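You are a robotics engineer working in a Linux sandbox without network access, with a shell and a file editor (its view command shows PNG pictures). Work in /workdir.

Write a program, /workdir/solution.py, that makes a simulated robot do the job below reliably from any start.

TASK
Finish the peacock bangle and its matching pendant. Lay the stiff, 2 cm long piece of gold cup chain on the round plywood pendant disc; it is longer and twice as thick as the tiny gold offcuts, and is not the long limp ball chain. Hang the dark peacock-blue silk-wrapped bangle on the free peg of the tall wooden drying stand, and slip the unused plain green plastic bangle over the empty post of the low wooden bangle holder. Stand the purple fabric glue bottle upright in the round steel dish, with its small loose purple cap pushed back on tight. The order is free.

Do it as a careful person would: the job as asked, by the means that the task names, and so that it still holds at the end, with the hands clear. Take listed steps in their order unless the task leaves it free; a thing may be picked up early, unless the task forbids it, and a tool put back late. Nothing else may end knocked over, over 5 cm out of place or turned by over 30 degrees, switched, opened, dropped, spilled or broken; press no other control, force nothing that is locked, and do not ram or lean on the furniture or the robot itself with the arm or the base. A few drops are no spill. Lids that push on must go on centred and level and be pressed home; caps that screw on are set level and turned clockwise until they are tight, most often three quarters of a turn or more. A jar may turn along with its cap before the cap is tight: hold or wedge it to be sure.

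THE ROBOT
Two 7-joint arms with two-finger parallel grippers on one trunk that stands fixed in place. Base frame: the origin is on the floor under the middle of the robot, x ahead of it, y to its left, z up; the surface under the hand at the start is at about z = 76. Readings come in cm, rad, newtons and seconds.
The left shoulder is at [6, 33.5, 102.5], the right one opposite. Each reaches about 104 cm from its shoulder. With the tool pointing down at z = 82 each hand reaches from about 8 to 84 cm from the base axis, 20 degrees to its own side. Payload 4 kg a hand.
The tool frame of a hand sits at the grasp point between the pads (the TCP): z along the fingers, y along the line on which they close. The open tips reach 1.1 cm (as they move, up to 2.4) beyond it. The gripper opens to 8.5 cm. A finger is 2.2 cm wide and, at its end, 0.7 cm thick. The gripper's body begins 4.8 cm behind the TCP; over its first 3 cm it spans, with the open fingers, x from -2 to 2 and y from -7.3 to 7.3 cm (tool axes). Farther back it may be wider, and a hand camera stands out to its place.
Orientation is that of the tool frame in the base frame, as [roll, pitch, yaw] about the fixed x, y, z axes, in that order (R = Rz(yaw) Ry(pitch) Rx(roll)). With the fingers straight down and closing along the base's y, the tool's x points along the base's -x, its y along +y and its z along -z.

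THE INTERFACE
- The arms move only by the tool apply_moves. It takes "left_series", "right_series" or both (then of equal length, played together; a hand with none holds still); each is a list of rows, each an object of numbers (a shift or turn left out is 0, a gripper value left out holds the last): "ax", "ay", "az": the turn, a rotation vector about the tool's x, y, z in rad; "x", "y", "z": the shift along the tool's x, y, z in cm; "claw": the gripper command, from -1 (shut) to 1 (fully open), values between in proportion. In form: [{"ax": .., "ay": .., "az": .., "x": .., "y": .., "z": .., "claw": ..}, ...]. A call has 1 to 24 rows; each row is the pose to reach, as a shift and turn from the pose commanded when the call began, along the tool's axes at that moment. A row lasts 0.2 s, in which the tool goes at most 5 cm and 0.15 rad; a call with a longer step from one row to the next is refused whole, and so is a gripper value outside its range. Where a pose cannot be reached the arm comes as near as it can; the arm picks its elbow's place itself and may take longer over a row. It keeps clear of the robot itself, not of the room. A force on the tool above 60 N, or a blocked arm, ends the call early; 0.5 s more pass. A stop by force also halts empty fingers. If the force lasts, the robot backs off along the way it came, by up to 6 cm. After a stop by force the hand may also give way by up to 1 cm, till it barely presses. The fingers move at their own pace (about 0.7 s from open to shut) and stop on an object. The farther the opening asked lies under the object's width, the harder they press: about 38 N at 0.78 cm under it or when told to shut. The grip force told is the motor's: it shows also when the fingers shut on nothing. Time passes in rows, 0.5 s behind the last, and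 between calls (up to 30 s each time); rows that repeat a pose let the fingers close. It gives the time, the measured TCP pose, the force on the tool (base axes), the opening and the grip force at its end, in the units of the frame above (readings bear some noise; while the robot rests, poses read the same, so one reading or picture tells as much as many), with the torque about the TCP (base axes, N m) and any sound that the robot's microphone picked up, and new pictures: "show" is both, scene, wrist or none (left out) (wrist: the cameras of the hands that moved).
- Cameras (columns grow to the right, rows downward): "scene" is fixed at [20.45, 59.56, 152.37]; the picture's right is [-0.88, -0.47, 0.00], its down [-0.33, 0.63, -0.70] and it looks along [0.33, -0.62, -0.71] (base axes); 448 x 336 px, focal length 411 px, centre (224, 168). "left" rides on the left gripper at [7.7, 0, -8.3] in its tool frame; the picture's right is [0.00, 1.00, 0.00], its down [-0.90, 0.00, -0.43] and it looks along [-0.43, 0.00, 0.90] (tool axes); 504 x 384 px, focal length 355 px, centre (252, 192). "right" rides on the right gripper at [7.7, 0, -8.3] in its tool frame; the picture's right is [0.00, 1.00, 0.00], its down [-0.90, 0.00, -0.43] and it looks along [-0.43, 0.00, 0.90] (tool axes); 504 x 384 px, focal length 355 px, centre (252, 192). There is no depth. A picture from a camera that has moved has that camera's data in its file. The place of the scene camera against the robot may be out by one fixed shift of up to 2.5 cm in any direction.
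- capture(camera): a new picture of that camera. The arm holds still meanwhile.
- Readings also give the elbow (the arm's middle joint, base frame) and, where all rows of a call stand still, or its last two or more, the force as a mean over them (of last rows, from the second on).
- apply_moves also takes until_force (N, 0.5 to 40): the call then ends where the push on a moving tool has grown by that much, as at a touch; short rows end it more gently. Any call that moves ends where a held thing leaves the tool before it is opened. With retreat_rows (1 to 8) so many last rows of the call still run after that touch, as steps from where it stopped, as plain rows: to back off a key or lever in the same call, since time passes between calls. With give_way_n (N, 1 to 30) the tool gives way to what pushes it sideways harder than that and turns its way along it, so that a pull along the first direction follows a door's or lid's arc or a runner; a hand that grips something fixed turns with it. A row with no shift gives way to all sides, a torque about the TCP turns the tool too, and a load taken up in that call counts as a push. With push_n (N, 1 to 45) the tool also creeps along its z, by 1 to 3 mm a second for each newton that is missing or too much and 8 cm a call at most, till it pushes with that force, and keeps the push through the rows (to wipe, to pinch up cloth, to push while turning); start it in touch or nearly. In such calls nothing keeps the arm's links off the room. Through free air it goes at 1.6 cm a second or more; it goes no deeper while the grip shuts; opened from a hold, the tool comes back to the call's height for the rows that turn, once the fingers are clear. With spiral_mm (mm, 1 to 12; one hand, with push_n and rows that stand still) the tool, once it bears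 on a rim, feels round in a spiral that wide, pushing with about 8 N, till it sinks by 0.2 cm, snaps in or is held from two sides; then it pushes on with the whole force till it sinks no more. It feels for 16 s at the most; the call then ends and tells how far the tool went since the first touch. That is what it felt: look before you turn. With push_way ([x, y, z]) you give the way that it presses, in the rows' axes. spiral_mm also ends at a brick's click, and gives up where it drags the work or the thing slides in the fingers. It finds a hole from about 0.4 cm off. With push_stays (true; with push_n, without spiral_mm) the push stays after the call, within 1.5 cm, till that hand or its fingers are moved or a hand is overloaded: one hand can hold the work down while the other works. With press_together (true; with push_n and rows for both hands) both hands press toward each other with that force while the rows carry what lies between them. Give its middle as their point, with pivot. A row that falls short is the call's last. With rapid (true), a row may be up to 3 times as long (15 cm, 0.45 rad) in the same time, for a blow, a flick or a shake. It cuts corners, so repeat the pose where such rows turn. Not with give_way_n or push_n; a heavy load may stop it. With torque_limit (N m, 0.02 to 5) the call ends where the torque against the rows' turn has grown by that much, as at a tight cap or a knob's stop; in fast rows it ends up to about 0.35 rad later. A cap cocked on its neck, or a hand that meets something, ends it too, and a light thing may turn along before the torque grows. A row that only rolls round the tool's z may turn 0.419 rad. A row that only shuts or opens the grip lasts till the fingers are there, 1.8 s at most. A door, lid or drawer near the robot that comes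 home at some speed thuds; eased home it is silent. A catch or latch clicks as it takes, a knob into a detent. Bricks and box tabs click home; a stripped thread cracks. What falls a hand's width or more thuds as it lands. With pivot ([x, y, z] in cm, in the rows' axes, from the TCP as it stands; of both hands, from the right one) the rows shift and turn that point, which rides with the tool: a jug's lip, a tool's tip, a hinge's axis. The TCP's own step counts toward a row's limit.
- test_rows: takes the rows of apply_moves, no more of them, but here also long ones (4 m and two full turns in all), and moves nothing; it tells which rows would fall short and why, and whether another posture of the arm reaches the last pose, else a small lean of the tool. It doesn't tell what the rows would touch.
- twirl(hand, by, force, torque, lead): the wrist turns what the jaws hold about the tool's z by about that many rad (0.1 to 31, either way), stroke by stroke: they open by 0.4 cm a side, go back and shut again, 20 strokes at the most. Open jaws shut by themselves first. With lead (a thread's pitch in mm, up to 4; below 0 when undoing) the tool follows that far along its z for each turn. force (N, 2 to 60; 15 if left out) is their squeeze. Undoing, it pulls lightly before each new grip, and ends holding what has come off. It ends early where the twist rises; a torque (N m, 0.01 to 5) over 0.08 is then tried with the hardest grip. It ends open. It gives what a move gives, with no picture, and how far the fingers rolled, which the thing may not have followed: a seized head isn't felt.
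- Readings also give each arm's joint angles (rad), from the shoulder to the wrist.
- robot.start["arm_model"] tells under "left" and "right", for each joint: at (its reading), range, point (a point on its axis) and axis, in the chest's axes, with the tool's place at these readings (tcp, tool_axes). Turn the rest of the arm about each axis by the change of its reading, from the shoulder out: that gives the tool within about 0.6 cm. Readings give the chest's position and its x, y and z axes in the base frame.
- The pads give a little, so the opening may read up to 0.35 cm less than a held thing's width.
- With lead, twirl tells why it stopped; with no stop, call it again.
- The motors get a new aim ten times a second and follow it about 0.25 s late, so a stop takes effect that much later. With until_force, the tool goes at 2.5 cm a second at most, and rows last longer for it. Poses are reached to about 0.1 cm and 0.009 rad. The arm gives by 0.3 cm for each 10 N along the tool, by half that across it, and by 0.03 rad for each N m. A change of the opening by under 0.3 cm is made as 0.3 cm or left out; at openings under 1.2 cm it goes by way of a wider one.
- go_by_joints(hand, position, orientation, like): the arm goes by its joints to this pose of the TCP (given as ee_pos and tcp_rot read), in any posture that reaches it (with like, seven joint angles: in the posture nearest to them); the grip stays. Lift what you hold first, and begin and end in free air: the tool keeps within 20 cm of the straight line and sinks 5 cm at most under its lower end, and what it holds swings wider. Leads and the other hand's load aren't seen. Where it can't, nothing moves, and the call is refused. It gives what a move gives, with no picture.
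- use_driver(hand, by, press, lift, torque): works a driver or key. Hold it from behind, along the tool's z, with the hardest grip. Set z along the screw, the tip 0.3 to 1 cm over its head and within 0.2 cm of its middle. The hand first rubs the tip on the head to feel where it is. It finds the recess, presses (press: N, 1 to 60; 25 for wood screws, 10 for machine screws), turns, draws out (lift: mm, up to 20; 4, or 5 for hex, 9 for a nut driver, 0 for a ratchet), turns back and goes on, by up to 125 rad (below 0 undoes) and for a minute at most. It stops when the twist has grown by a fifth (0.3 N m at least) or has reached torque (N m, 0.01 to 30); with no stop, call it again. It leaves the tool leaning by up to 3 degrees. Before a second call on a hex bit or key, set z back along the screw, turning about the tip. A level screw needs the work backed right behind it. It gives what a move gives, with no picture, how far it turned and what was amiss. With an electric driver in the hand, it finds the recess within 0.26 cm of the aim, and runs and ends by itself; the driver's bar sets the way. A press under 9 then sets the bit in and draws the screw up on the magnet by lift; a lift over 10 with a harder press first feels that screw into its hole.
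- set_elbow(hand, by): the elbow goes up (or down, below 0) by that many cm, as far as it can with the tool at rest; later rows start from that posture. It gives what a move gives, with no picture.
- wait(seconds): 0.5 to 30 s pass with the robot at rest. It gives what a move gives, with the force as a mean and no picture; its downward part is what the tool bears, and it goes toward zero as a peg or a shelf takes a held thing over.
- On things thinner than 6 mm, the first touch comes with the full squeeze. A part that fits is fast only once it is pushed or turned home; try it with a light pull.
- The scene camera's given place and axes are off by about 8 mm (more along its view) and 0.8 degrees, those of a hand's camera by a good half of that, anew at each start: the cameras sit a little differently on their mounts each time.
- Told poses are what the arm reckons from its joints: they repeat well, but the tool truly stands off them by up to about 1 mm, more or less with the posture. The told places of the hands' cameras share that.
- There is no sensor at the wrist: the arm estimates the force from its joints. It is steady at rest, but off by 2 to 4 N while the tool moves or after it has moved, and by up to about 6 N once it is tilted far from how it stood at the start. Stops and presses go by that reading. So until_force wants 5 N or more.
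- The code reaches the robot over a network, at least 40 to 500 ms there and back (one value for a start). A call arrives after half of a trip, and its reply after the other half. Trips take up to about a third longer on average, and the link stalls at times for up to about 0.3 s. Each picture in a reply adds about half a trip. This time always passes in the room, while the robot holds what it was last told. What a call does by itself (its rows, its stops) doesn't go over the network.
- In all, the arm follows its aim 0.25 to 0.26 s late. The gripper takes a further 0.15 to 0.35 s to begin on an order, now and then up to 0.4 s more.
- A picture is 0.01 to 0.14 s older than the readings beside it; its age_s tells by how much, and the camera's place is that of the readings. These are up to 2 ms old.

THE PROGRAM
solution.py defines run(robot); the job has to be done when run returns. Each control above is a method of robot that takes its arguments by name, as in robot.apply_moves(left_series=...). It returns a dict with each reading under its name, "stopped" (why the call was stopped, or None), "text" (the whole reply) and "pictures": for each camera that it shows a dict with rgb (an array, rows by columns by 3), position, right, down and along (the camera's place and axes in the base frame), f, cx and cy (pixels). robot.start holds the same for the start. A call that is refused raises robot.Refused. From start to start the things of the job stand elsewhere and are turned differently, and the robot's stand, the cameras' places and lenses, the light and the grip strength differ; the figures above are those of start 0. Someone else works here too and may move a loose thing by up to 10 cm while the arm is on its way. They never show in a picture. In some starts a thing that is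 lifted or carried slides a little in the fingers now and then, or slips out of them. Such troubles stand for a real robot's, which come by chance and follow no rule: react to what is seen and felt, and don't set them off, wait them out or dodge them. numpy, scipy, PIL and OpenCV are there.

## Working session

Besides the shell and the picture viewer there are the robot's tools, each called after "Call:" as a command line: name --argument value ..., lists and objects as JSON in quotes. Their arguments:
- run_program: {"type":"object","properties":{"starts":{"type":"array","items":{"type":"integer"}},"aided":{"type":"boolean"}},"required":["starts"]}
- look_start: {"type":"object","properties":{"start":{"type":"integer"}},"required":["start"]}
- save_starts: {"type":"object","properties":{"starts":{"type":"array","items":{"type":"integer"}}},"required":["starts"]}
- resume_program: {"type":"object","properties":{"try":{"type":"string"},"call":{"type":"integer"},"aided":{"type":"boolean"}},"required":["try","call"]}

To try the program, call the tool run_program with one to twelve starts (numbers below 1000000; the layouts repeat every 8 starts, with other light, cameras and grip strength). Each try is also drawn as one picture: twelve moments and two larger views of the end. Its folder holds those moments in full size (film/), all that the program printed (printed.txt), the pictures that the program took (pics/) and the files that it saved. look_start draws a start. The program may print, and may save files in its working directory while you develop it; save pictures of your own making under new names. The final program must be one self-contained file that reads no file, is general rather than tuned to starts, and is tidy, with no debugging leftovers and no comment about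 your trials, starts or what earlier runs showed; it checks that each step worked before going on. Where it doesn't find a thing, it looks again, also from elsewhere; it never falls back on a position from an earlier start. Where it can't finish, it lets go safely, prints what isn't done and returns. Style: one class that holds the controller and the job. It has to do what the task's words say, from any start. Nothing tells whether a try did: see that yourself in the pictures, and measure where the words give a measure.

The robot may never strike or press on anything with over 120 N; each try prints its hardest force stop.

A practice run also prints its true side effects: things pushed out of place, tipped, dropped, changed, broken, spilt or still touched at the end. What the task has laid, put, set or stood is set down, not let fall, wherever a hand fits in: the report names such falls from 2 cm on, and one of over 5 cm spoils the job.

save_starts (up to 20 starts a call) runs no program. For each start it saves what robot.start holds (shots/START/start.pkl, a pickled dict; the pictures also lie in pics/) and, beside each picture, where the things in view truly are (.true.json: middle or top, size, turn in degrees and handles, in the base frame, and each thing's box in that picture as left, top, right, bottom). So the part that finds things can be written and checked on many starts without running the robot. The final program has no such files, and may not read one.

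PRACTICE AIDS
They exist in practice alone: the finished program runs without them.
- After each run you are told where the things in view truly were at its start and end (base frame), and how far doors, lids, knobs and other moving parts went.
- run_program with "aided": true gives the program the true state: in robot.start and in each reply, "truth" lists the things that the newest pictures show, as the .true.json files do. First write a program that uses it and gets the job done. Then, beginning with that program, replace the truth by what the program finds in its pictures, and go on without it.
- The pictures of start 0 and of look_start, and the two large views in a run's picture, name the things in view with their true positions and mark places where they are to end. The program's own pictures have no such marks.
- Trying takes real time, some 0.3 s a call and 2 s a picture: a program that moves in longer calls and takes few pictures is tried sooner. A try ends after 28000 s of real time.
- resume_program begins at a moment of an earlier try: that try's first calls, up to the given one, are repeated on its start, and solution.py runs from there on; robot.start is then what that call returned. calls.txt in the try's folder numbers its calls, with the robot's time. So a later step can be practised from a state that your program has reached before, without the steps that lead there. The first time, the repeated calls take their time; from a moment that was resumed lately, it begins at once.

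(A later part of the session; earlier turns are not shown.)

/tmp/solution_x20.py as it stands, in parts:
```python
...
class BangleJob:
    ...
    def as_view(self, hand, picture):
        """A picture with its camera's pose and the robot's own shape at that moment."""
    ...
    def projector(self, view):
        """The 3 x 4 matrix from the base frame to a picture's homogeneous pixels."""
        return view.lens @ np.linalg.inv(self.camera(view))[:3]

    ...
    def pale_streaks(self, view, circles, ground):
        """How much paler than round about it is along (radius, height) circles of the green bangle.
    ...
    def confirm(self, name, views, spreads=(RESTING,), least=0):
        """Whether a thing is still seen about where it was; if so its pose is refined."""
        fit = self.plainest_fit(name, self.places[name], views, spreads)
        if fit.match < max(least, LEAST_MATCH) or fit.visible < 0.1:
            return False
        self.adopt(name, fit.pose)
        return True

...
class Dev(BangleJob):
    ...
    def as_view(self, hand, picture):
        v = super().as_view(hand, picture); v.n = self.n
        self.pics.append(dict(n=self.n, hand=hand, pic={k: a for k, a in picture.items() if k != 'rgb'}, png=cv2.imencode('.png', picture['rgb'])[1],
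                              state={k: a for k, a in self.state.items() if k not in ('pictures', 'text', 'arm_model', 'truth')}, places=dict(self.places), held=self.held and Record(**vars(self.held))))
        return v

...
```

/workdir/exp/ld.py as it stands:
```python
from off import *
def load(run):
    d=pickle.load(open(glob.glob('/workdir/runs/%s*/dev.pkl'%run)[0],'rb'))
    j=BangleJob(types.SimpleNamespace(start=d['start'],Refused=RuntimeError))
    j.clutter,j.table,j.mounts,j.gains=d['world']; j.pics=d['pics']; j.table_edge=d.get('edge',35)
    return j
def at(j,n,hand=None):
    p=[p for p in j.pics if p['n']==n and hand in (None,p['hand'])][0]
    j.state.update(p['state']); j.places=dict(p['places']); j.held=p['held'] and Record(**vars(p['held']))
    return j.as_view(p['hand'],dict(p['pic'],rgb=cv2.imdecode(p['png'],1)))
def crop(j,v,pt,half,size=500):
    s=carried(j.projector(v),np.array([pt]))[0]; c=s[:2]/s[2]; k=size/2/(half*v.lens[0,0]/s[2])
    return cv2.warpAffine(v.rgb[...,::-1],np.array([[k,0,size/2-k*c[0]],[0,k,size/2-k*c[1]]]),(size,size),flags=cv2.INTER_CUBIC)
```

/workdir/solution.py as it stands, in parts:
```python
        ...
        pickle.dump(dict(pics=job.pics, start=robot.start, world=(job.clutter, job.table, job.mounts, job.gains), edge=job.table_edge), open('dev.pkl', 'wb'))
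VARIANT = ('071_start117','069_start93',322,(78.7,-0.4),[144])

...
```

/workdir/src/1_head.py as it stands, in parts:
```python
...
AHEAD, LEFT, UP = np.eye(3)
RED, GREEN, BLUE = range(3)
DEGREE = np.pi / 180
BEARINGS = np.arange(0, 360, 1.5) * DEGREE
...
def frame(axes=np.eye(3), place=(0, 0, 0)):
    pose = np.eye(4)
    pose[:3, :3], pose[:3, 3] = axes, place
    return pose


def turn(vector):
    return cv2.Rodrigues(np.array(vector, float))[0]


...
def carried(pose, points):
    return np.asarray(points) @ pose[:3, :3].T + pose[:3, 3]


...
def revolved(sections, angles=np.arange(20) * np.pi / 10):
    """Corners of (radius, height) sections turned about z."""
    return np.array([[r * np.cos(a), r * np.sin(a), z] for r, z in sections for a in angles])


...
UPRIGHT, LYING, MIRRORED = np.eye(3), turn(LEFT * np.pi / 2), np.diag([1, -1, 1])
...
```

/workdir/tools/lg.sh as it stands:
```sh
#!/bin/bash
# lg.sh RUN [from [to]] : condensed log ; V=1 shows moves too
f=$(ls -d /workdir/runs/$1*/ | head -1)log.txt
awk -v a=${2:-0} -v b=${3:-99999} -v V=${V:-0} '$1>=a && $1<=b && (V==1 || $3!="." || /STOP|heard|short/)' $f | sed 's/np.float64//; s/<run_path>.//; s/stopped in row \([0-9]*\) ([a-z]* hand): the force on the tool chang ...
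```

```bash
cd /workdir; cp $(ls view/s1*.png | tail -1) view/a.png; V=1 W=150 tools/lg.sh 079_start117 2>/dev/null | grep -v "FIT \(stand\|holder\|dish\|disc\|chain\|peacock\)" | head -64
```

```text
 0 466 PLAN green ('right', (0.9))
 0 466 == pick green
 1 471 . r 1 [73.33 1.12 85.67] hd-15 t35 w8.36 g0.1 F [0 -3 -1] q [0.6 1. -0. 1. 0.7 0.8 -1.3] e125 
 3 472 . r 4 [73.52 0.97 85.66] hd-15 t35 w8.36 g0.1 F [0 -2 -2] q [0.6 1. -0. 1. 0.7 0.8 -1.3] e125 
 4 472 FIT green [78.78 -0.38 76.73] ax [0. 0. 1.] d [0.08 0.02 0.] 0deg m0.92 v1.00 c0.00
 4 472 == pluck_thread 
 5 474 . r 1 [73.52 0.96 85.63] hd-15 t35 w2.04 g0.0 F [1 -1 -1] q [0.6 1. -0. 1. 0.7 0.8 -1.3] e125 
 7 478 . r 16 [76.83 -1.8 85.53] hd26 t12 w2.04 g0.1 F [0 -1 -1] q [0.3 1.3 -0.5 0.4 0.5 1.3 0.2] e116 
 8 480 . r 3 [77.24 -1.62 82.84] hd24 t12 w2.04 g0.1 F [0 -1 -1] q [0.3 1.3 -0.5 0.4 0.5 1.3 0.3] e114 
 9 481 . r 3 [77.23 -1.63 80.26] hd24 t12 w2.04 g0.0 F [0 -1 -1] q [0.3 1.3 -0.5 0.4 0.5 1.3 0.2] e114 
 10 484 . r 12 {'until_force': 5} [77.34 -1.58 78.9] hd23 t12 w2.04 g0.0 F [-2 0 -1] q [0.3 1.3 -0.5 0.4 0.5 1.2 0.2] e113 STOP r11 touch
 11 485 . r 1 [77.33 -1.58 78.89] hd23 t12 w0.00 g30.5 F [-1 0 -1] q [0.3 1.3 -0.5 0.4 0.5 1.2 0.2] e113 
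 12 488 . r 14 [78.52 -0.26 80.69] hd24 t12 w0.00 g30.1 F [-1 -2 0] q [0.4 1.5 -0.5 0. 0.5 1.5 0.3] e108 right hand out of reach, approached as far as
 13 489 . r 1 [78.53 -0.28 80.8] hd24 t12 w2.00 g0.0 F [0 -2 -1] q [0.4 1.5 -0.5 0. 0.5 1.5 0.3] e108 
 13 489 SETBACK green a thread had to be laid aside first
 15 492 . r 5 [78.22 -0.65 84.74] hd25 t13 w2.00 g0.3 F [0 -1 -1] q [0.4 1.4 -0.4 0. 0.4 1.5 0.3] e110 
 15 492 PLAN green ('right', (3.4))
 15 492 == pick green
 16 498 . r 1 [78.21 -0.65 84.73] hd25 t13 w8.32 g0.0 F [0 -1 -1] q [0.4 1.4 -0.4 0. 0.4 1.5 0.3] e110 
 18 501 . r 11 [73.77 -1.77 85.77] hd15 t35 w8.32 g0.0 F [1 -1 -2] q [0.5 0.9 -0. 1.3 0.4 0.4 -0.5] e130 
 19 501 FIT green [78.55 -0.44 76.73] ax [0. 0. 1.] d [-0.23 -0.06 0.] 0deg m0.91 v1.00 c0.00
 19 501 == pluck_thread 
 21 507 . r 21 [59.05 -37.8 112.08] hd-7 t24 w8.32 g0.1 F [0 -1 -2] q [-0.1 0.2 -0. 1.4 0. 1.1 -0.1] e143 
 22 509 . r 10 [50.06 -60.02 112.22] hd-31 t20 w8.32 g0.1 F [0 -1 -2] q [-0.4 0.2 0.2 1.4 -0.1 1.2 0.1] e143 
 23 510 . l 1 [50.02 60.06 112.28] hd30 t20 w2.00 g0.1 F [2 -1 -1] q [-0.2 0.2 0.5 1.4 -0.2 1.2 0.2] e143 
 25 515 . l 21 [66.93 8.68 109.08] hd-14 t8 w2.00 g0.1 F [-1 1 -2] q [0.4 0.8 0.2 0.5 -0.1 1.7 -0.1] e131 
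 26 517 . l 4 [66.03 4.92 107.39] hd-27 t8 w2.00 g0.1 F [-1 0 1] q [0.5 0.8 0.1 0.5 -0.1 1.7 -0.1] e130 
 27 520 . l 10 [73.83 1.26 82.68] hd-27 t8 w2.00 g0.1 F [0 -1 0] q [0.5 1.2 0.1 0.5 -0.1 1.3 -0.1] e117 
 28 521 . l 3 [73.82 1.33 80.19] hd-23 t8 w2.00 g0.0 F [-1 1 -2] q [0.5 1.2 0.1 0.5 -0.1 1.2 -0.1] e117 
 29 524 . l 12 {'until_force': 5} [73.92 1.15 78.61] hd-27 t8 w2.00 g0.0 F [-1 0 2] q [0.5 1.2 0.1 0.5 -0.2 1.2 -0.] e116 
 30 525 . l 1 [73.99 1.3 78.58] hd-26 t8 w0.00 g31.0 F [-1 2 3] q [0.5 1.2 0.1 0.5 -0.2 1.2 -0.] e116 
 31 530 . l 17 [71.86 1.87 78.72] hd-23 t8 w0.00 g31.0 F [-1 0 0] q [0.5 1.2 0.1 0.7 -0.1 1.1 -0.] e119 
 32 531 . l 1 [71.86 1.87 78.73] hd-23 t8 w2.00 g0.1 F [-1 0 0] q [0.5 1.2 0.1 0.7 -0.1 1.1 -0.] e119 
 32 531 SETBACK green a thread had to be laid aside first
 34 534 . l 6 [71.98 1.9 84.8] hd-26 t8 w2.00 g0.0 F [1 -1 -1] q [0.5 1.1 0.1 0.7 -0.1 1.2 -0.1] e121 
 34 534 PLAN green ('right', (3.6))
 34 534 == pick green
 36 543 . l 21 [57.19 40.66 111.99] hd21 t15 w2.00 g0.0 F [1 -1 -1] q [0.1 0.3 0.3 1.3 -0.1 1.3 -0.] e143 
 37 545 . l 9 [50.04 60.02 112.17] hd31 t20 w2.00 g0.1 F [1 -2 -1] q [-0.2 0.2 0.5 1.4 -0.2 1.2 0.2] e143 
 38 546 . r 1 [50.06 -60.01 112.22] hd-31 t20 w8.32 g0.0 F [0 -2 1] q [-0.4 0.2 0.2 1.4 -0.1 1.2 0.1] e143 
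 40 551 . r 21 [71.13 -4.55 112.3] hd-16 t33 w8.32 g0.0 F [-2 -2 -2] q [0.6 0.7 -0. 0.7 0.5 1.3 -0.9] e134 
 41 553 . r 4 [72.56 0.26 111.59] hd-15 t35 w8.32 g0.0 F [1 -4 0] q [0.6 0.8 -0. 0.5 0.5 1.4 -0.9] e130 
 42 556 . r 10 [73.36 0.96 85.65] hd-14 t35 w8.32 g0.2 F [-1 -3 -1] q [0.7 1. 0.1 1.1 0.6 0.8 -1.3] e125 
 43 556 FIT green [78.5 -0.48 76.73] ax [0. 0. 1.] d [-0.05 -0.04 0.] 0deg m0.92 v1.00 c0.00
 43 556 == pluck_thread 
 44 558 . r 1 [73.37 0.96 85.71] hd-14 t35 w1.96 g0.2 F [-1 -3 -1] q [0.7 1. 0.1 1.1 0.6 0.8 -1.3] e126 
 46 560 . r 9 [76.15 -0.38 85.58] hd23 t14 w1.96 g0.1 F [-1 -1 0] q [0.4 1.2 -0.2 0.5 0.3 1.2 -0.9] e119 
 47 562 . r 3 [76.6 -0.08 82.82] hd25 t14 w1.96 g0.0 F [-2 -1 -1] q [0.4 1.2 -0.2 0.5 0.2 1.2 -0.9] e117 
 48 563 . r 3 [76.59 -0.15 80.38] hd24 t14 w1.96 g0.0 F [0 -1 -1] q [0.4 1.2 -0.2 0.5 0.3 1.1 -0.9] e116 
 49 565 . r 12 {'until_force': 5} [76.52 -0.18 78.76] hd24 t14 w1.96 g0.0 F [0 -1 1] q [0.4 1.3 -0.2 0.6 0.3 1.1 -0.9] e116 STOP r10 touch
 50 567 . r 1 [76.55 -0.09 78.73] hd25 t14 w0.00 g30.2 F [-1 -1 0] q [0.4 1.3 -0.2 0.6 0.2 1.1 -0.9] e116 
 51 570 . r 15 [77.97 -0.81 79.16] hd24 t14 w0.00 g30.5 F [0 -2 -2] q [0.4 1.3 -0.2 0.4 0.2 1.2 -0.9] e114 
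 52 572 . r 1 [77.98 -0.81 79.16] hd24 t14 w2.00 g0.1 F [0 -2 -2] q [0.4 1.3 -0.2 0.4 0.2 1.2 -0.9] e114 
 52 572 SETBACK green a thread had to be laid aside first
 54 576 . r 6 [77.98 -0.68 84.8] hd24 t14 w2.00 g0.0 F [0 -1 -1] q [0.4 1.3 -0.2 0.3 0.2 1.3 -0.9] e115 
 54 576 PLAN green ('right', (3.6))
 54 576 == pick green
 55 580 . r 1 [77.95 -0.67 84.83] hd25 t14 w8.27 g0.1 F [-1 -2 -1] q [0.4 1.3 -0.2 0.3 0.2 1.3 -0.9] e115 
 57 583 . r 9 [73.31 0.9 85.73] hd-15 t35 w8.27 g0.0 F [0 -1 0] q [0.7 1. 0.1 1.1 0.6 0.8 -1.3] e125 
 58 583 FIT green [76.94 -0.68 76.73] ax [0. 0. 1.] d [-1.56 -0.2 0.] 0deg m0.91 v1.00 c0.00
 58 583 SETBACK green the green bangle has moved
 59 585 PLAN green ('right', (3.6))
 59 585 == pick green
 60 589 . r 1 [73.32 0.89 85.71] hd-15 t35 w8.25 g0.1 F [0 -1 0] q [0.7 1. 0.1 1.1 0.6 0.8 -1.3] e125 
```

View /workdir/view/a.png

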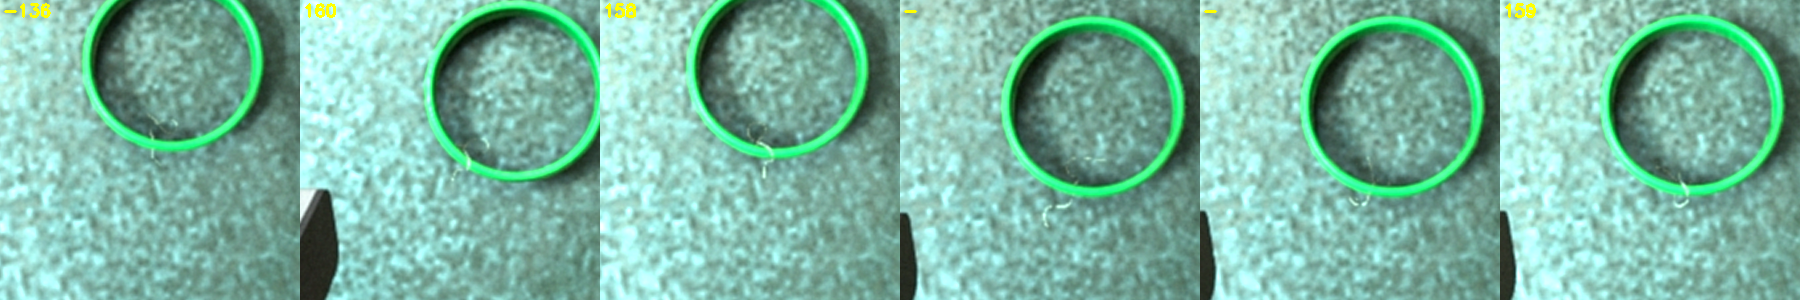

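```bash
cd /workdir; grep -n "def cheapest" -A16 src/4_plan.py; grep -n "def pale_streaks" -A16 src/3_vision.py; cat exp/mk117.py; grep -n "BEARINGS" src/1_head.py; ls runs/079_start117/pics runs/079_start117/fits | head -60; cat src/resume.py
```

```text
60:    def cheapest(self, hand, options, trouble):
61-        """The best of some (cost, tool pose) options, counting strain and a further trouble."""
62-        best = Record(cost=TOUCH, tool=None)
63-        rated = [(cost + self.posture(hand, tool).strain, tool) for cost, tool in options]
64-        for cost, tool in sorted(rated, key=itemgetter(0)):
65-            if cost >= best.cost:
66-                break
67-            cost += trouble(tool)
68-            if cost < best.cost:
69-                best = Record(cost=cost, tool=tool)
70-        return best
71-
72-    def grasps(self, name, angle, flipped):
73-        """Tool poses all round a thing's axis that put the pads on it."""
74-        pose, rule = self.places[name], HANDLING[name]
75-        axes = pose[:3, :3]
76-        if name in BANGLES and axes[2, 2] < 0:
328:    def pale_streaks(self, view, circles, ground):
329-        """How much paler than round about it is along (radius, height) circles of the green bangle.
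330-
331-        ground is the picture's channel that is strong in what the circles are seen against.
332-        """
333-        pose = self.known()['green']
334-        points = carried(pose, revolved(np.multiply(circles, [1, np.sign(pose[2, 2])]), BEARINGS))
335-        seen = carried(self.projector(view), points)
336-        pixels = (seen[:, 1::-1] / seen[:, 2:]).T.reshape(2, len(circles), -1)
337-        image = cv2.GaussianBlur(view.rgb, (0, 0), 0.6) + 10.0
338-        pale = map_coordinates(image[..., RED] / image[..., ground], pixels, order=1)
339-        hidden = map_coordinates(self.hidden(view), pixels, order=0, cval=1)
340-        return np.where(hidden, 0, pale - median_filter(pale, (1, 21), mode='wrap'))
341-
342-    def thread_end(self, view):
343-        """The way from the green bangle's middle to the longest end of a thread on it, or None."""
344-        on_top = self.pale_streaks(view, np.linspace((3.15, 0.56), (3.35, 0.42), 3), BLUE)
"""Rebuild a job state for a logged final try from its saved pictures and a dev try of the same layout."""
from ld import *
import json
run, like = sys.argv[1], sys.argv[2]
j=load(like); d=glob.glob(f'/workdir/runs/{run}*')[0]
def view(f):
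    p=json.load(open(f[:-3]+'json')); p['rgb']=cv2.imread(f)[...,::-1].copy()
    v=j.as_view(f[:-4].split('_')[-1],p); v.hidden=np.zeros(p['rgb'].shape[:2],bool); return v
fs=[f for f in sorted(glob.glob(d+'/pics/*.png')) if 'scene' not in f][:18]
j.mounts={h:np.eye(4) for h in HANDS}
j.calibrate([view(f) for f in fs])
print(j.table,j.mounts)
pickle.dump((j.mounts,j.gains,j.table),open(f'/workdir/exp/cal_{run}.pkl','wb'))
for n in sys.argv[3:]:
    v=view(glob.glob(f'{d}/pics/{n}_*.png')[0]); j.places={'green':frame(UPRIGHT,[78.6,-0.4,j.table+0.6])}; j.held=None
    j.confirm('green',[v]); w=j.thread_end(v)
    print(n,j.places['green'][:3,3].round(2),None if w is None else np.degrees(np.arctan2(w[1],w[0])).round())
    if w is not None:
        j.plucked.append(w)
        for h in HANDS:
            p=j.pinch(h,w); print('   ',h,round(p.cost,2),None if p.tool is None else np.degrees(np.arccos(-p.tool[2,2])).round())
35:BEARINGS = np.arange(0, 360, 1.5) * DEGREE
runs/079_start117/fits:
004_green_r.jpg
019_green_r.jpg
043_green_r.jpg
058_green_r.jpg
063_green_r.jpg
066_green_r.jpg
070_green_r.jpg
078_chain_r.jpg
078_disc_r.jpg
078_dish_r.jpg
078_green_r.jpg
078_holder_r.jpg
078_peacock_r.jpg
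078_stand_r.jpg
083_chain_r.jpg
083_disc_r.jpg
083_dish_r.jpg
083_green_r.jpg
083_holder_r.jpg
083_peacock_r.jpg
083_stand_r.jpg
086_chain_r.jpg
086_disc_r.jpg
086_dish_r.jpg
086_green_r.jpg
086_holder_r.jpg
086_peacock_r.jpg
086_stand_r.jpg
092_green_r.jpg
095_green_r.jpg
099_green_r.jpg
107_chain_r.jpg
107_disc_r.jpg
107_dish_r.jpg
107_green_r.jpg
107_holder_r.jpg
107_peacock_r.jpg
107_stand_r.jpg
111_chain_r.jpg
111_disc_r.jpg
111_dish_r.jpg
111_green_r.jpg
111_holder_r.jpg
111_peacock_r.jpg
111_stand_r.jpg
114_chain_r.jpg
114_disc_r.jpg
114_dish_r.jpg
114_green_r.jpg
114_holder_r.jpg
114_peacock_r.jpg
114_stand_r.jpg
120_green_r.jpg

runs/079_start117/pics:
300_right.json
300_right.png
316_right.json
316_right.png


def revive(robot, run, n):
    """A Dev job with the knowledge that a logged try had at (or just before) its call n."""
    np.set_printoptions(precision=2, suppress=True, linewidth=200)
    import glob
    d = pickle.load(open(glob.glob('/workdir/runs/%s*/dev.pkl' % run)[0], 'rb'))
    now = dict(robot.start)

    class R:
        start = d['start']
        def __getattr__(s, k): return getattr(robot, k)
    j = Dev(R()); j.clutter, j.table, j.mounts, j.gains = d['world']
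    p = [p for p in d['pics'] if p['n'] <= n][-1]
    j.state.update(p['state']); j.state.update(now); j.places = dict(p['places']); j.held = p['held']; j.calibrated = True; j.table_edge = d.get('edge', 35); j.n = n
    return j


def finish(j):
    pickle.dump(dict(pics=j.pics, start=j.robot.start, world=(j.clutter, j.table, j.mounts, j.gains), edge=j.table_edge), open('dev.pkl', 'wb'))
```

```bash
cd /workdir/exp; cat > q21.py <<'E'
from ld import *
import json
j=load('069_start93'); j.mounts,j.gains,j.table=pickle.load(open('/workdir/exp/cal_071_start117.pkl','rb'))
def view(f):
    p=json.load(open(f[:-3]+'json')); p['rgb']=cv2.imread(f)[...,::-1].copy()
    v=j.as_view(f[:-4].split('_')[-1],p); v.hidden=np.zeros(p['rgb'].shape[:2],bool); return v
fs=[glob.glob(f'/workdir/runs/071_start117/pics/{n}_*.png')[0] for n in (232,256,280,304,328,352)]+sorted(glob.glob('/workdir/runs/079_start117/pics/*.png'))[:4]+sorted(glob.glob('/workdir/runs/077_start117/pics/*.png'))[:4]
ims=[]
for f in fs:
    v=view(f); j.places={'green':frame(UPRIGHT,[78.6,-0.4,j.table+0.6])}; j.held=None
    j.confirm('green',[v]); j.confirm('green',[v])
    on_top = j.pale_streaks(v, np.linspace((3.15, 0.56), (3.35, 0.42), 3), BLUE)
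    across = np.median(maximum_filter1d(on_top, 5, mode='wrap'), axis=0)
    ways = revolved([(1, 0)], BEARINGS) @ j.places['green'][:3, :3].T; ang=np.degrees(np.arctan2(ways[:,1],ways[:,0]))
    L={}
    for k,c in (('out',((3.9, -0.15), (4.3, -0.55))),('in',((2.6,-0.15),(2.0,-0.55)))):
        L[k]=maximum_filter1d(j.pale_streaks(v, np.linspace(*c, 4), BLUE), 13, mode='wrap').sum(axis=0)
    crossed = across > max(0.1, 0.4 * across.max())
    print(f[-28:], j.places['green'][:2,3].round(1), 'max %.2f'%across.max(), [(int(ang[i]),round(across[i],2),round(L['out'][i],2),round(L['in'][i],2)) for i in np.where(crossed)[0][::2]])
    c0=j.places['green'][:3,3]; s = carried(j.projector(v), np.array([c0]))[0]; p = s[:2] / s[2]; k = 190 / (5.5 * v.lens[0, 0] / s[2])
    im = cv2.warpAffine(v.rgb[..., ::-1], np.array([[k, 0, 190 - k * p[0]], [0, k, 190 - k * p[1]]]), (380, 380), flags=cv2.INTER_CUBIC)
    im = np.clip(im * 1.5, 0, 255).astype(np.uint8); cv2.putText(im, f[-28:], (3, 16), 0, 0.5, (0, 255, 255), 2); ims.append(im)
ims+=[np.zeros_like(ims[0])]*(-len(ims)%5)
cv2.imwrite('/workdir/view/a.png', np.vstack([np.hstack(ims[i:i+5]) for i in range(0,len(ims),5)]))
E
python3 q21.py
```

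```text
Traceback (most recent call last):
  File "/workdir/exp/q21.py", line 7, in <module>
    fs=[glob.glob(f'/workdir/runs/071_start117/pics/{n}_*.png')[0] for n in (232,256,280,304,328,352)]+sorted(glob.glob('/workdir/runs/079_start117/pics/*.png'))[:4]+sorted(glob.glob('/workdir/runs/077_start117/pics/*.png'))[:4]
        ~~~~~~~~~~~~~~~~~~~~~~~~~~~~~~~~~~~~~~~~~~~~~~~~~~~~~~~^^^
IndexError: list index out of range
```

View /workdir/view/a.png

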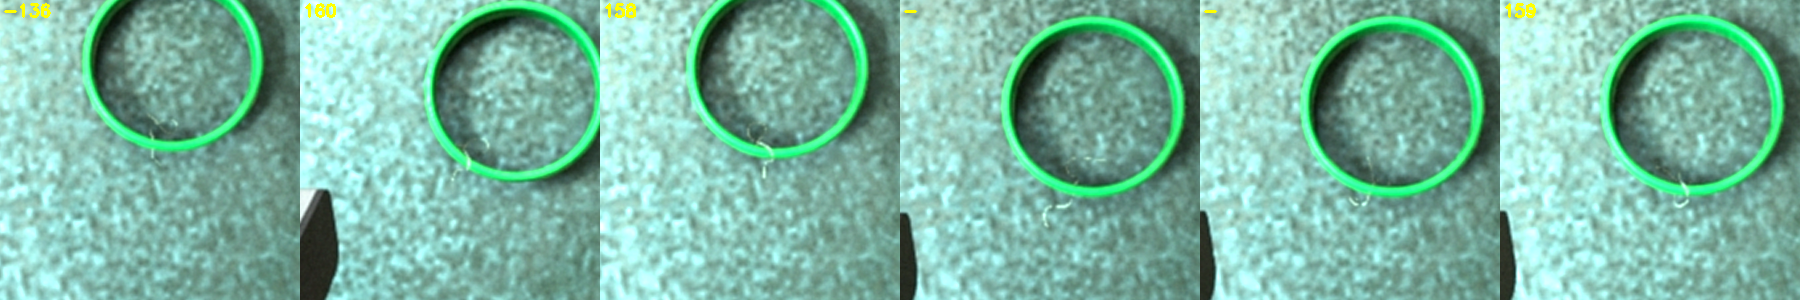

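```bash
cd /workdir/exp; ls ../runs/071_start117/pics/*.png | xargs -n1 basename | awk -F_ '$1>240 && $1<470' | tr '\n' ' '; echo; ls ../runs/079_start117/pics/*.png | xargs -n1 basename | tr '\n' ' '; ls ../runs/077_start117/pics/*.png | xargs -n1 basename | tr '\n' ' '; cat ld.py | head -20
```

```text
242_left.png 243_right.png 247_left.png 248_right.png 253_left.png 254_right.png 268_right.png 295_right.png 321_right.png 347_right.png 372_right.png 398_right.png 423_right.png 426_right.png 431_right.png 439_right.png 443_right.png 446_right.png 451_right.png 455_right.png 459_right.png 467_right.png 
300_right.png 316_right.png 342_right.png 358_right.png 363_right.png 366_right.png 370_right.png 379_right.png 384_right.png 387_right.png 394_right.png 397_right.png 401_right.png 409_right.png 413_right.png 417_right.png 423_right.png 300_right.png 320_right.png 339_right.png 359_right.png 362_right.png 366_right.png 374_right.png 379_right.png 382_right.png 387_right.png 406_right.png 425_right.png 428_right.png 432_right.png from off import *
def load(run):
    d=pickle.load(open(glob.glob('/workdir/runs/%s*/dev.pkl'%run)[0],'rb'))
    j=BangleJob(types.SimpleNamespace(start=d['start'],Refused=RuntimeError))
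    j.clutter,j.table,j.mounts,j.gains=d['world']; j.pics=d['pics']; j.table_edge=d.get('edge',35)
    return j
def at(j,n,hand=None):
    p=[p for p in j.pics if p['n']==n and hand in (None,p['hand'])][0]
    j.state.update(p['state']); j.places=dict(p['places']); j.held=p['held'] and Record(**vars(p['held']))
    return j.as_view(p['hand'],dict(p['pic'],rgb=cv2.imdecode(p['png'],1)))
def crop(j,v,pt,half,size=500):
    s=carried(j.projector(v),np.array([pt]))[0]; c=s[:2]/s[2]; k=size/2/(half*v.lens[0,0]/s[2])
    return cv2.warpAffine(v.rgb[...,::-1],np.array([[k,0,size/2-k*c[0]],[0,k,size/2-k*c[1]]]),(size,size),flags=cv2.INTER_CUBIC)
```

```bash
cd /workdir/exp; sed -i 's/(232,256,280,304,328,352)/(268,295,321,347,372,398,423)/' q21.py; python3 q21.py | sed 's/np.float64//g'
```

```text
_start117/pics/268_right.png [78.5 -0.3] max 0.19 [(136, (0.13), (0.13), (0.11)), (139, (0.19), (0.13), (0.05)), (142, (0.19), (0.13), (0.07)), (172, (0.15), (0.11), (0.14)), (175, (0.15), (0.06), (0.14)), (178, (0.15), (0.08), (0.15))]
_start117/pics/295_right.png [78.7 -0.3] max 0.19 [(148, (0.19), (0.18), (0.15)), (151, (0.19), (0.21), (0.13)), (154, (0.19), (0.21), (0.14))]
_start117/pics/321_right.png [78.8 -0.4] max 0.20 [(141, (0.2), (0.11), (0.19)), (144, (0.2), (0.14), (0.17)), (147, (0.2), (0.14), (0.2)), (150, (0.13), (0.15), (0.19))]
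_start117/pics/347_right.png [78.8 -0.4] max 0.28 [(141, (0.15), (0.12), (0.13)), (144, (0.28), (0.12), (0.13)), (147, (0.28), (0.12), (0.17)), (150, (0.2), (0.12), (0.21))]
_start117/pics/372_right.png [78.8 -0.4] max 0.28 [(139, (0.23), (0.16), (0.16)), (142, (0.28), (0.16), (0.16)), (145, (0.28), (0.16), (0.17)), (148, (0.15), (0.16), (0.2))]
_start117/pics/398_right.png [78.7 -0.6] max 0.30 [(142, (0.25), (0.16), (0.19)), (145, (0.3), (0.16), (0.24)), (148, (0.3), (0.17), (0.24)), (151, (0.21), (0.15), (0.23))]
_start117/pics/423_right.png [78.7 -0.5] max 0.21 [(135, (0.21), (0.15), (0.08)), (138, (0.21), (0.11), (0.08)), (141, (0.21), (0.13), (0.09))]
_start117/pics/300_right.png [78.8 -0.4] max 0.10 [(-136, (0.1), (0.11), (0.07)), (-133, (0.1), (0.11), (0.07)), (-130, (0.1), (0.11), (0.04))]
_start117/pics/316_right.png [78.5 -0.5] max 0.31 [(159, (0.29), (0.23), (0.17)), (162, (0.31), (0.23), (0.16)), (165, (0.31), (0.23), (0.11)), (168, (0.14), (0.23), (0.14))]
_start117/pics/342_right.png [78.5 -0.5] max 0.27 [(156, (0.11), (0.29), (0.16)), (159, (0.27), (0.29), (0.15)), (162, (0.27), (0.28), (0.15)), (165, (0.22), (0.28), (0.13))]
_start117/pics/358_right.png [76.9 -0.7] max 0.07 []
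_start117/pics/300_right.png [78.8 -0.4] max 0.11 [(-138, (0.11), (0.1), (0.07)), (-135, (0.11), (0.1), (0.07)), (-131, (0.11), (0.1), (0.05)), (-129, (0.1), (0.09), (0.03))]
_start117/pics/320_right.png [79.3 -0.9] max 0.18 [(156, (0.18), (0.1), (0.16)), (159, (0.18), (0.11), (0.15)), (162, (0.18), (0.12), (0.15))]
_start117/pics/339_right.png [79.3 -0.9] max 0.19 [(153, (0.19), (0.11), (0.14)), (156, (0.19), (0.11), (0.16)), (159, (0.19), (0.11), (0.13))]
_start117/pics/359_right.png [79.5 -0.4] max 0.09 []
```

View /workdir/view/a.png

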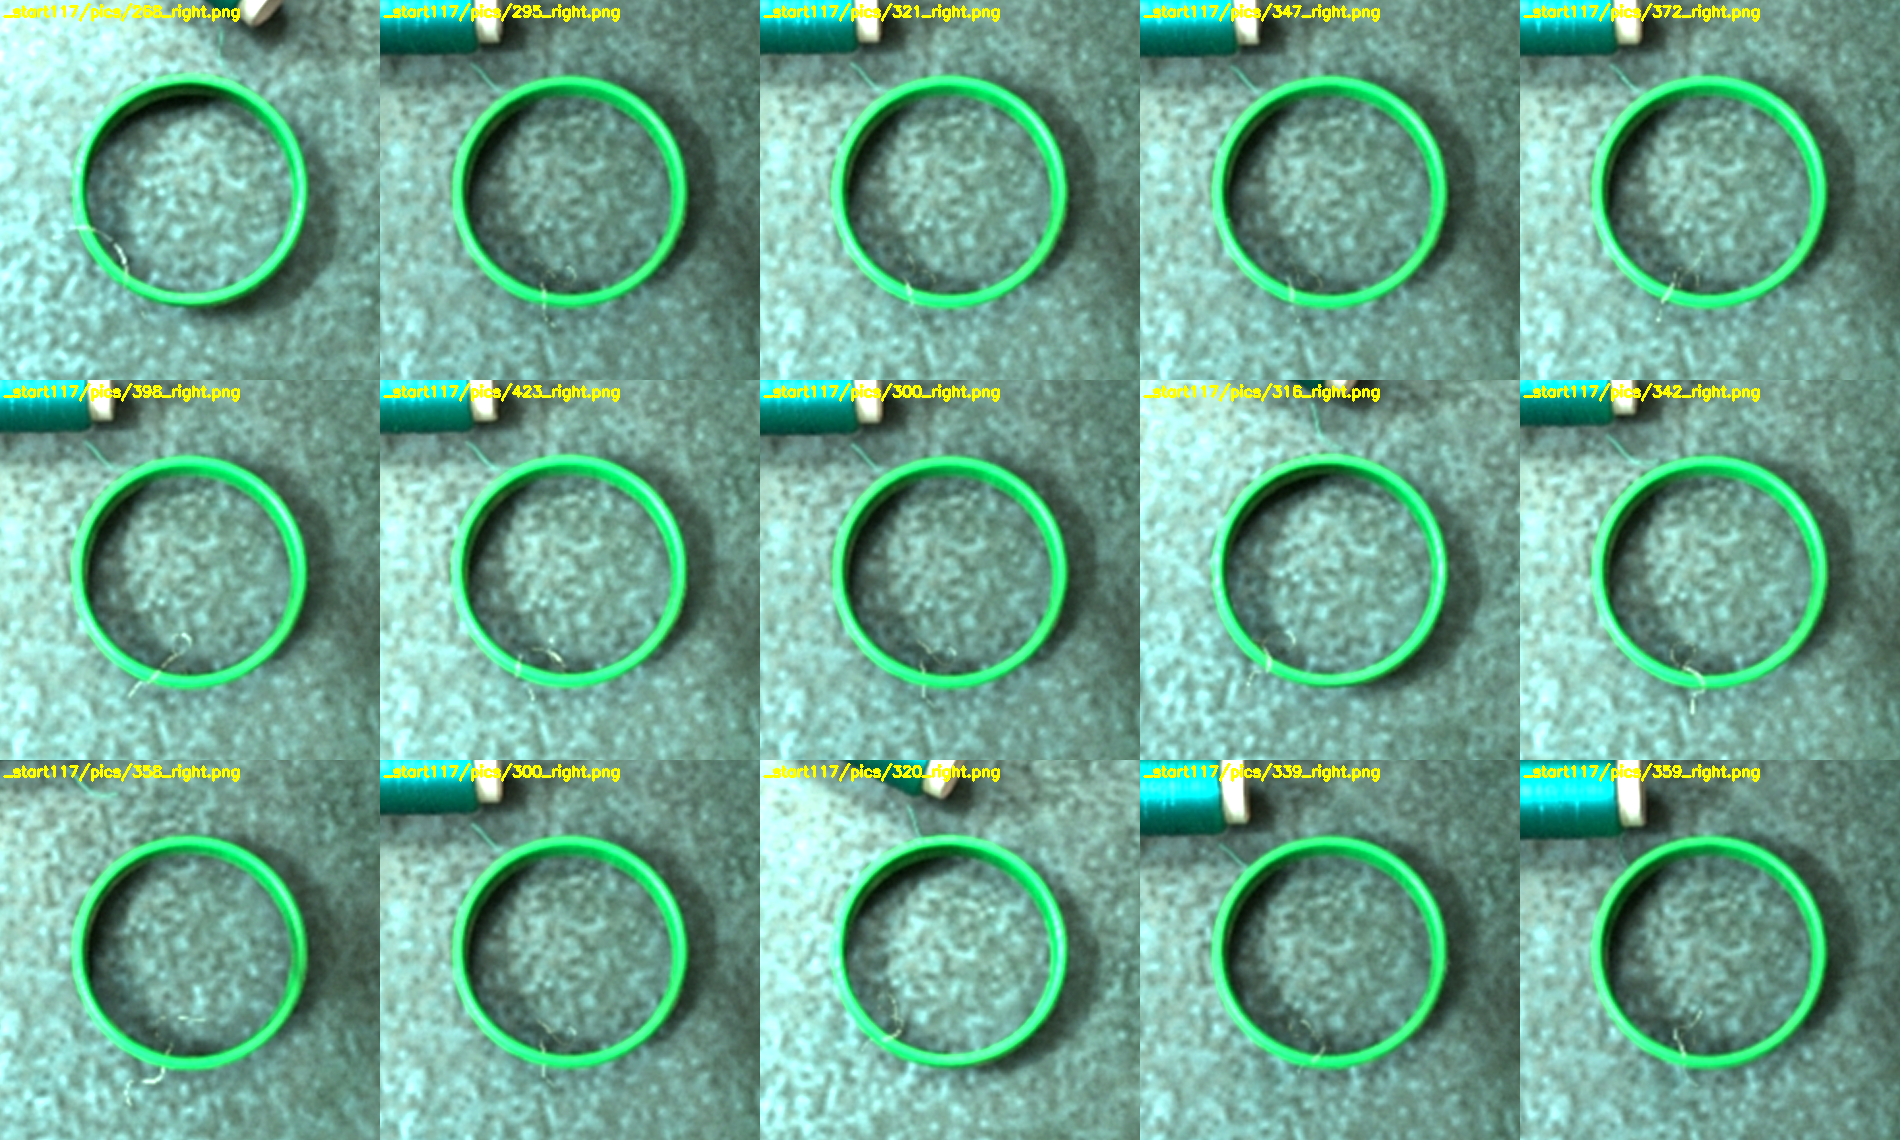

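```bash
cd /workdir/exp; cat > q22.py <<'E'
from ld import *
import json
np.set_printoptions(precision=2,suppress=True,linewidth=220)
j=load('069_start93'); j.mounts,j.gains,j.table=pickle.load(open('/workdir/exp/cal_071_start117.pkl','rb'))
def view(f):
    p=json.load(open(f[:-3]+'json')); p['rgb']=cv2.imread(f)[...,::-1].copy()
    v=j.as_view(f[:-4].split('_')[-1],p); v.hidden=np.zeros(p['rgb'].shape[:2],bool); return v
R='/workdir/runs/'
ims=[]
for f in (R+'071_start117/pics/295_right.png',R+'079_start117/pics/300_right.png',R+'077_start117/pics/359_right.png',R+'079_start117/pics/358_right.png'):
    v=view(f); j.places={'green':frame(UPRIGHT,[78.6,-0.4,j.table+0.6])}; j.held=None
    j.confirm('green',[v]); j.confirm('green',[v])
    circ=np.linspace((2.95, 0.70), (3.55, 0.28), 7)
    on_top = j.pale_streaks(v, circ, BLUE)
    ways = revolved([(1, 0)], BEARINGS) @ j.places['green'][:3, :3].T; ang=np.degrees(np.arctan2(ways[:,1],ways[:,0]))
    sel=np.where((ang>138)&(ang<165))[0]; print(f, j.places['green'][:3,3]); print(ang[sel].round()); print(on_top[:,sel])
    pose=j.places['green']; c0=pose[:3,3]+3.3*turn(UP*170*DEGREE)[:,0]
    s = carried(j.projector(v), np.array([c0]))[0]; p = s[:2] / s[2]; k = 450 / (3 * v.lens[0, 0] / s[2])
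    A=np.array([[k, 0, 450 - k * p[0]], [0, k, 250 - k * p[1]]])
    im = cv2.warpAffine(v.rgb[..., ::-1], A, (900, 500), flags=cv2.INTER_CUBIC); im=np.clip(im*1.3,0,255).astype(np.uint8)
    for q in carried(j.projector(v),carried(pose,revolved(circ[2:5],BEARINGS[::3]))):
        cv2.circle(im,tuple((A@(q/q[2])).astype(int)),1,(0,0,255),-1)
    ims.append(im)
cv2.imwrite('/workdir/view/a.png', np.vstack([np.hstack(ims[:2]),np.hstack(ims[2:])]))
E
python3 q22.py
```

```text
/workdir/runs/071_start117/pics/295_right.png [78.75 -0.35 76.73]
[140. 141. 142. 144. 146. 147. 148. 150. 152. 153. 154. 156. 158. 159. 160. 162. 164.]
[[-0.07 -0.07 -0.07 -0.07 -0.06 -0.01  0.07  0.13  0.11  0.03 -0.01  0.    0.02  0.01  0.    0.01  0.01]
 [-0.04 -0.04 -0.05 -0.04 -0.05 -0.03  0.04  0.2   0.25  0.15  0.04  0.01  0.   -0.01  0.02  0.03  0.05]
 [-0.04 -0.02 -0.03 -0.02 -0.03 -0.02  0.01  0.14  0.26  0.17  0.04 -0.01 -0.03 -0.02  0.    0.01  0.02]
 [-0.05 -0.03 -0.01 -0.02 -0.03 -0.02  0.01  0.08  0.19  0.15  0.02 -0.02 -0.01  0.    0.    0.01  0.  ]
 [-0.03 -0.03 -0.04 -0.05 -0.07 -0.02  0.    0.04  0.13  0.15  0.03 -0.01 -0.02 -0.02 -0.04 -0.03 -0.02]
 [-0.   -0.01 -0.02 -0.04 -0.05 -0.01  0.    0.02  0.05  0.08  0.01 -0.01  0.   -0.01 -0.   -0.01 -0.02]
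 [ 0.    0.01  0.01  0.   -0.02 -0.01 -0.    0.01  0.03  0.03  0.   -0.01 -0.   -0.   -0.02 -0.02 -0.01]]
/workdir/runs/079_start117/pics/300_right.png [78.79 -0.37 76.73]
[140. 141. 142. 144. 146. 147. 148. 150. 152. 153. 154. 156. 158. 159. 160. 162. 164.]
[[-0.07 -0.09 -0.09 -0.06 -0.04  0.    0.08  0.13  0.13  0.05 -0.01 -0.01 -0.    0.    0.01  0.03  0.02]
 [-0.05 -0.05 -0.06 -0.03 -0.01 -0.01  0.01  0.15  0.18  0.07 -0.01 -0.01 -0.01 -0.    0.01  0.05  0.05]
 [-0.04 -0.02 -0.01 -0.   -0.01 -0.01  0.01  0.06  0.09  0.05  0.01 -0.02 -0.03 -0.02  0.01  0.03  0.02]
 [ 0.   -0.01 -0.01 -0.02 -0.01 -0.02 -0.01  0.01  0.03  0.03  0.   -0.02 -0.01 -0.01  0.01  0.01  0.  ]
 [-0.02 -0.02 -0.04 -0.03 -0.03  0.   -0.    0.02  0.07  0.09  0.03  0.   -0.   -0.01 -0.01 -0.02 -0.02]
 [-0.01 -0.01 -0.02 -0.04 -0.05 -0.03 -0.01  0.01  0.06  0.07  0.01  0.01  0.01 -0.01 -0.02 -0.02 -0.02]
 [ 0.01  0.02  0.   -0.01 -0.03 -0.03 -0.02  0.    0.02  0.04  0.    0.    0.01 -0.01 -0.02 -0.03 -0.02]]
/workdir/runs/077_start117/pics/359_right.png [79.54 -0.41 76.73]
[140. 141. 142. 144. 146. 147. 148. 150. 152. 153. 154. 156. 158. 159. 160. 162. 164.]
[[-0.02 -0.04 -0.04 -0.03 -0.03  0.    0.09  0.14  0.12  0.09  0.1   0.06  0.03 -0.01 -0.02 -0.03 -0.02]
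 [-0.03 -0.06 -0.05 -0.03 -0.04 -0.04  0.06  0.19  0.25  0.17  0.06  0.01  0.03  0.03  0.02 -0.   -0.03]
 [-0.01 -0.02 -0.03 -0.02 -0.01 -0.    0.02  0.12  0.22  0.14  0.04  0.02  0.02  0.   -0.01 -0.01 -0.02]
 [-0.02 -0.01 -0.01 -0.01 -0.04 -0.04 -0.02  0.04  0.08  0.06  0.02 -0.    0.   -0.   -0.   -0.01 -0.01]
 [-0.02 -0.04 -0.   -0.   -0.01 -0.02 -0.    0.01  0.04  0.07  0.   -0.02 -0.04 -0.02 -0.02 -0.    0.  ]
 [ 0.    0.01 -0.   -0.01  0.   -0.02 -0.02 -0.02 -0.    0.02 -0.   -0.   -0.04 -0.03 -0.02  0.    0.02]
 [ 0.03  0.05  0.03  0.01 -0.01 -0.04 -0.05 -0.06 -0.05 -0.03 -0.02 -0.03 -0.03 -0.01  0.    0.   -0.  ]]
/workdir/runs/079_start117/pics/358_right.png [76.94 -0.68 76.73]
[140. 141. 142. 144. 146. 147. 148. 150. 152. 153. 154. 156. 158. 159. 160. 162. 164.]
[[-0.02 -0.   -0.02  0.    0.03  0.04  0.02  0.06  0.16  0.18  0.05 -0.03 -0.05 -0.05 -0.05 -0.02  0.04]
 [-0.01 -0.01 -0.01 -0.01  0.01  0.01  0.02  0.04  0.16  0.13  0.02 -0.03 -0.02 -0.01 -0.    0.    0.02]
 [-0.03 -0.01 -0.    0.    0.    0.01  0.    0.01  0.04  0.02 -0.01 -0.01  0.01  0.01  0.01  0.   -0.01]
 [-0.02  0.    0.01  0.01  0.    0.   -0.    0.    0.03  0.01 -0.02 -0.01  0.    0.01  0.01  0.   -0.  ]
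 [-0.01  0.   -0.   -0.   -0.    0.   -0.    0.03  0.11  0.05  0.   -0.   -0.02 -0.02 -0.01 -0.01 -0.  ]
 [-0.01 -0.01 -0.01 -0.01 -0.   -0.   -0.01  0.02  0.12  0.06 -0.02 -0.01 -0.03 -0.01 -0.01 -0.    0.01]
 [ 0.03  0.01 -0.01 -0.02 -0.02 -0.03 -0.05 -0.01  0.05  0.03 -0.02 -0.01  0.01  0.01  0.02  0.01  0.01]]
```

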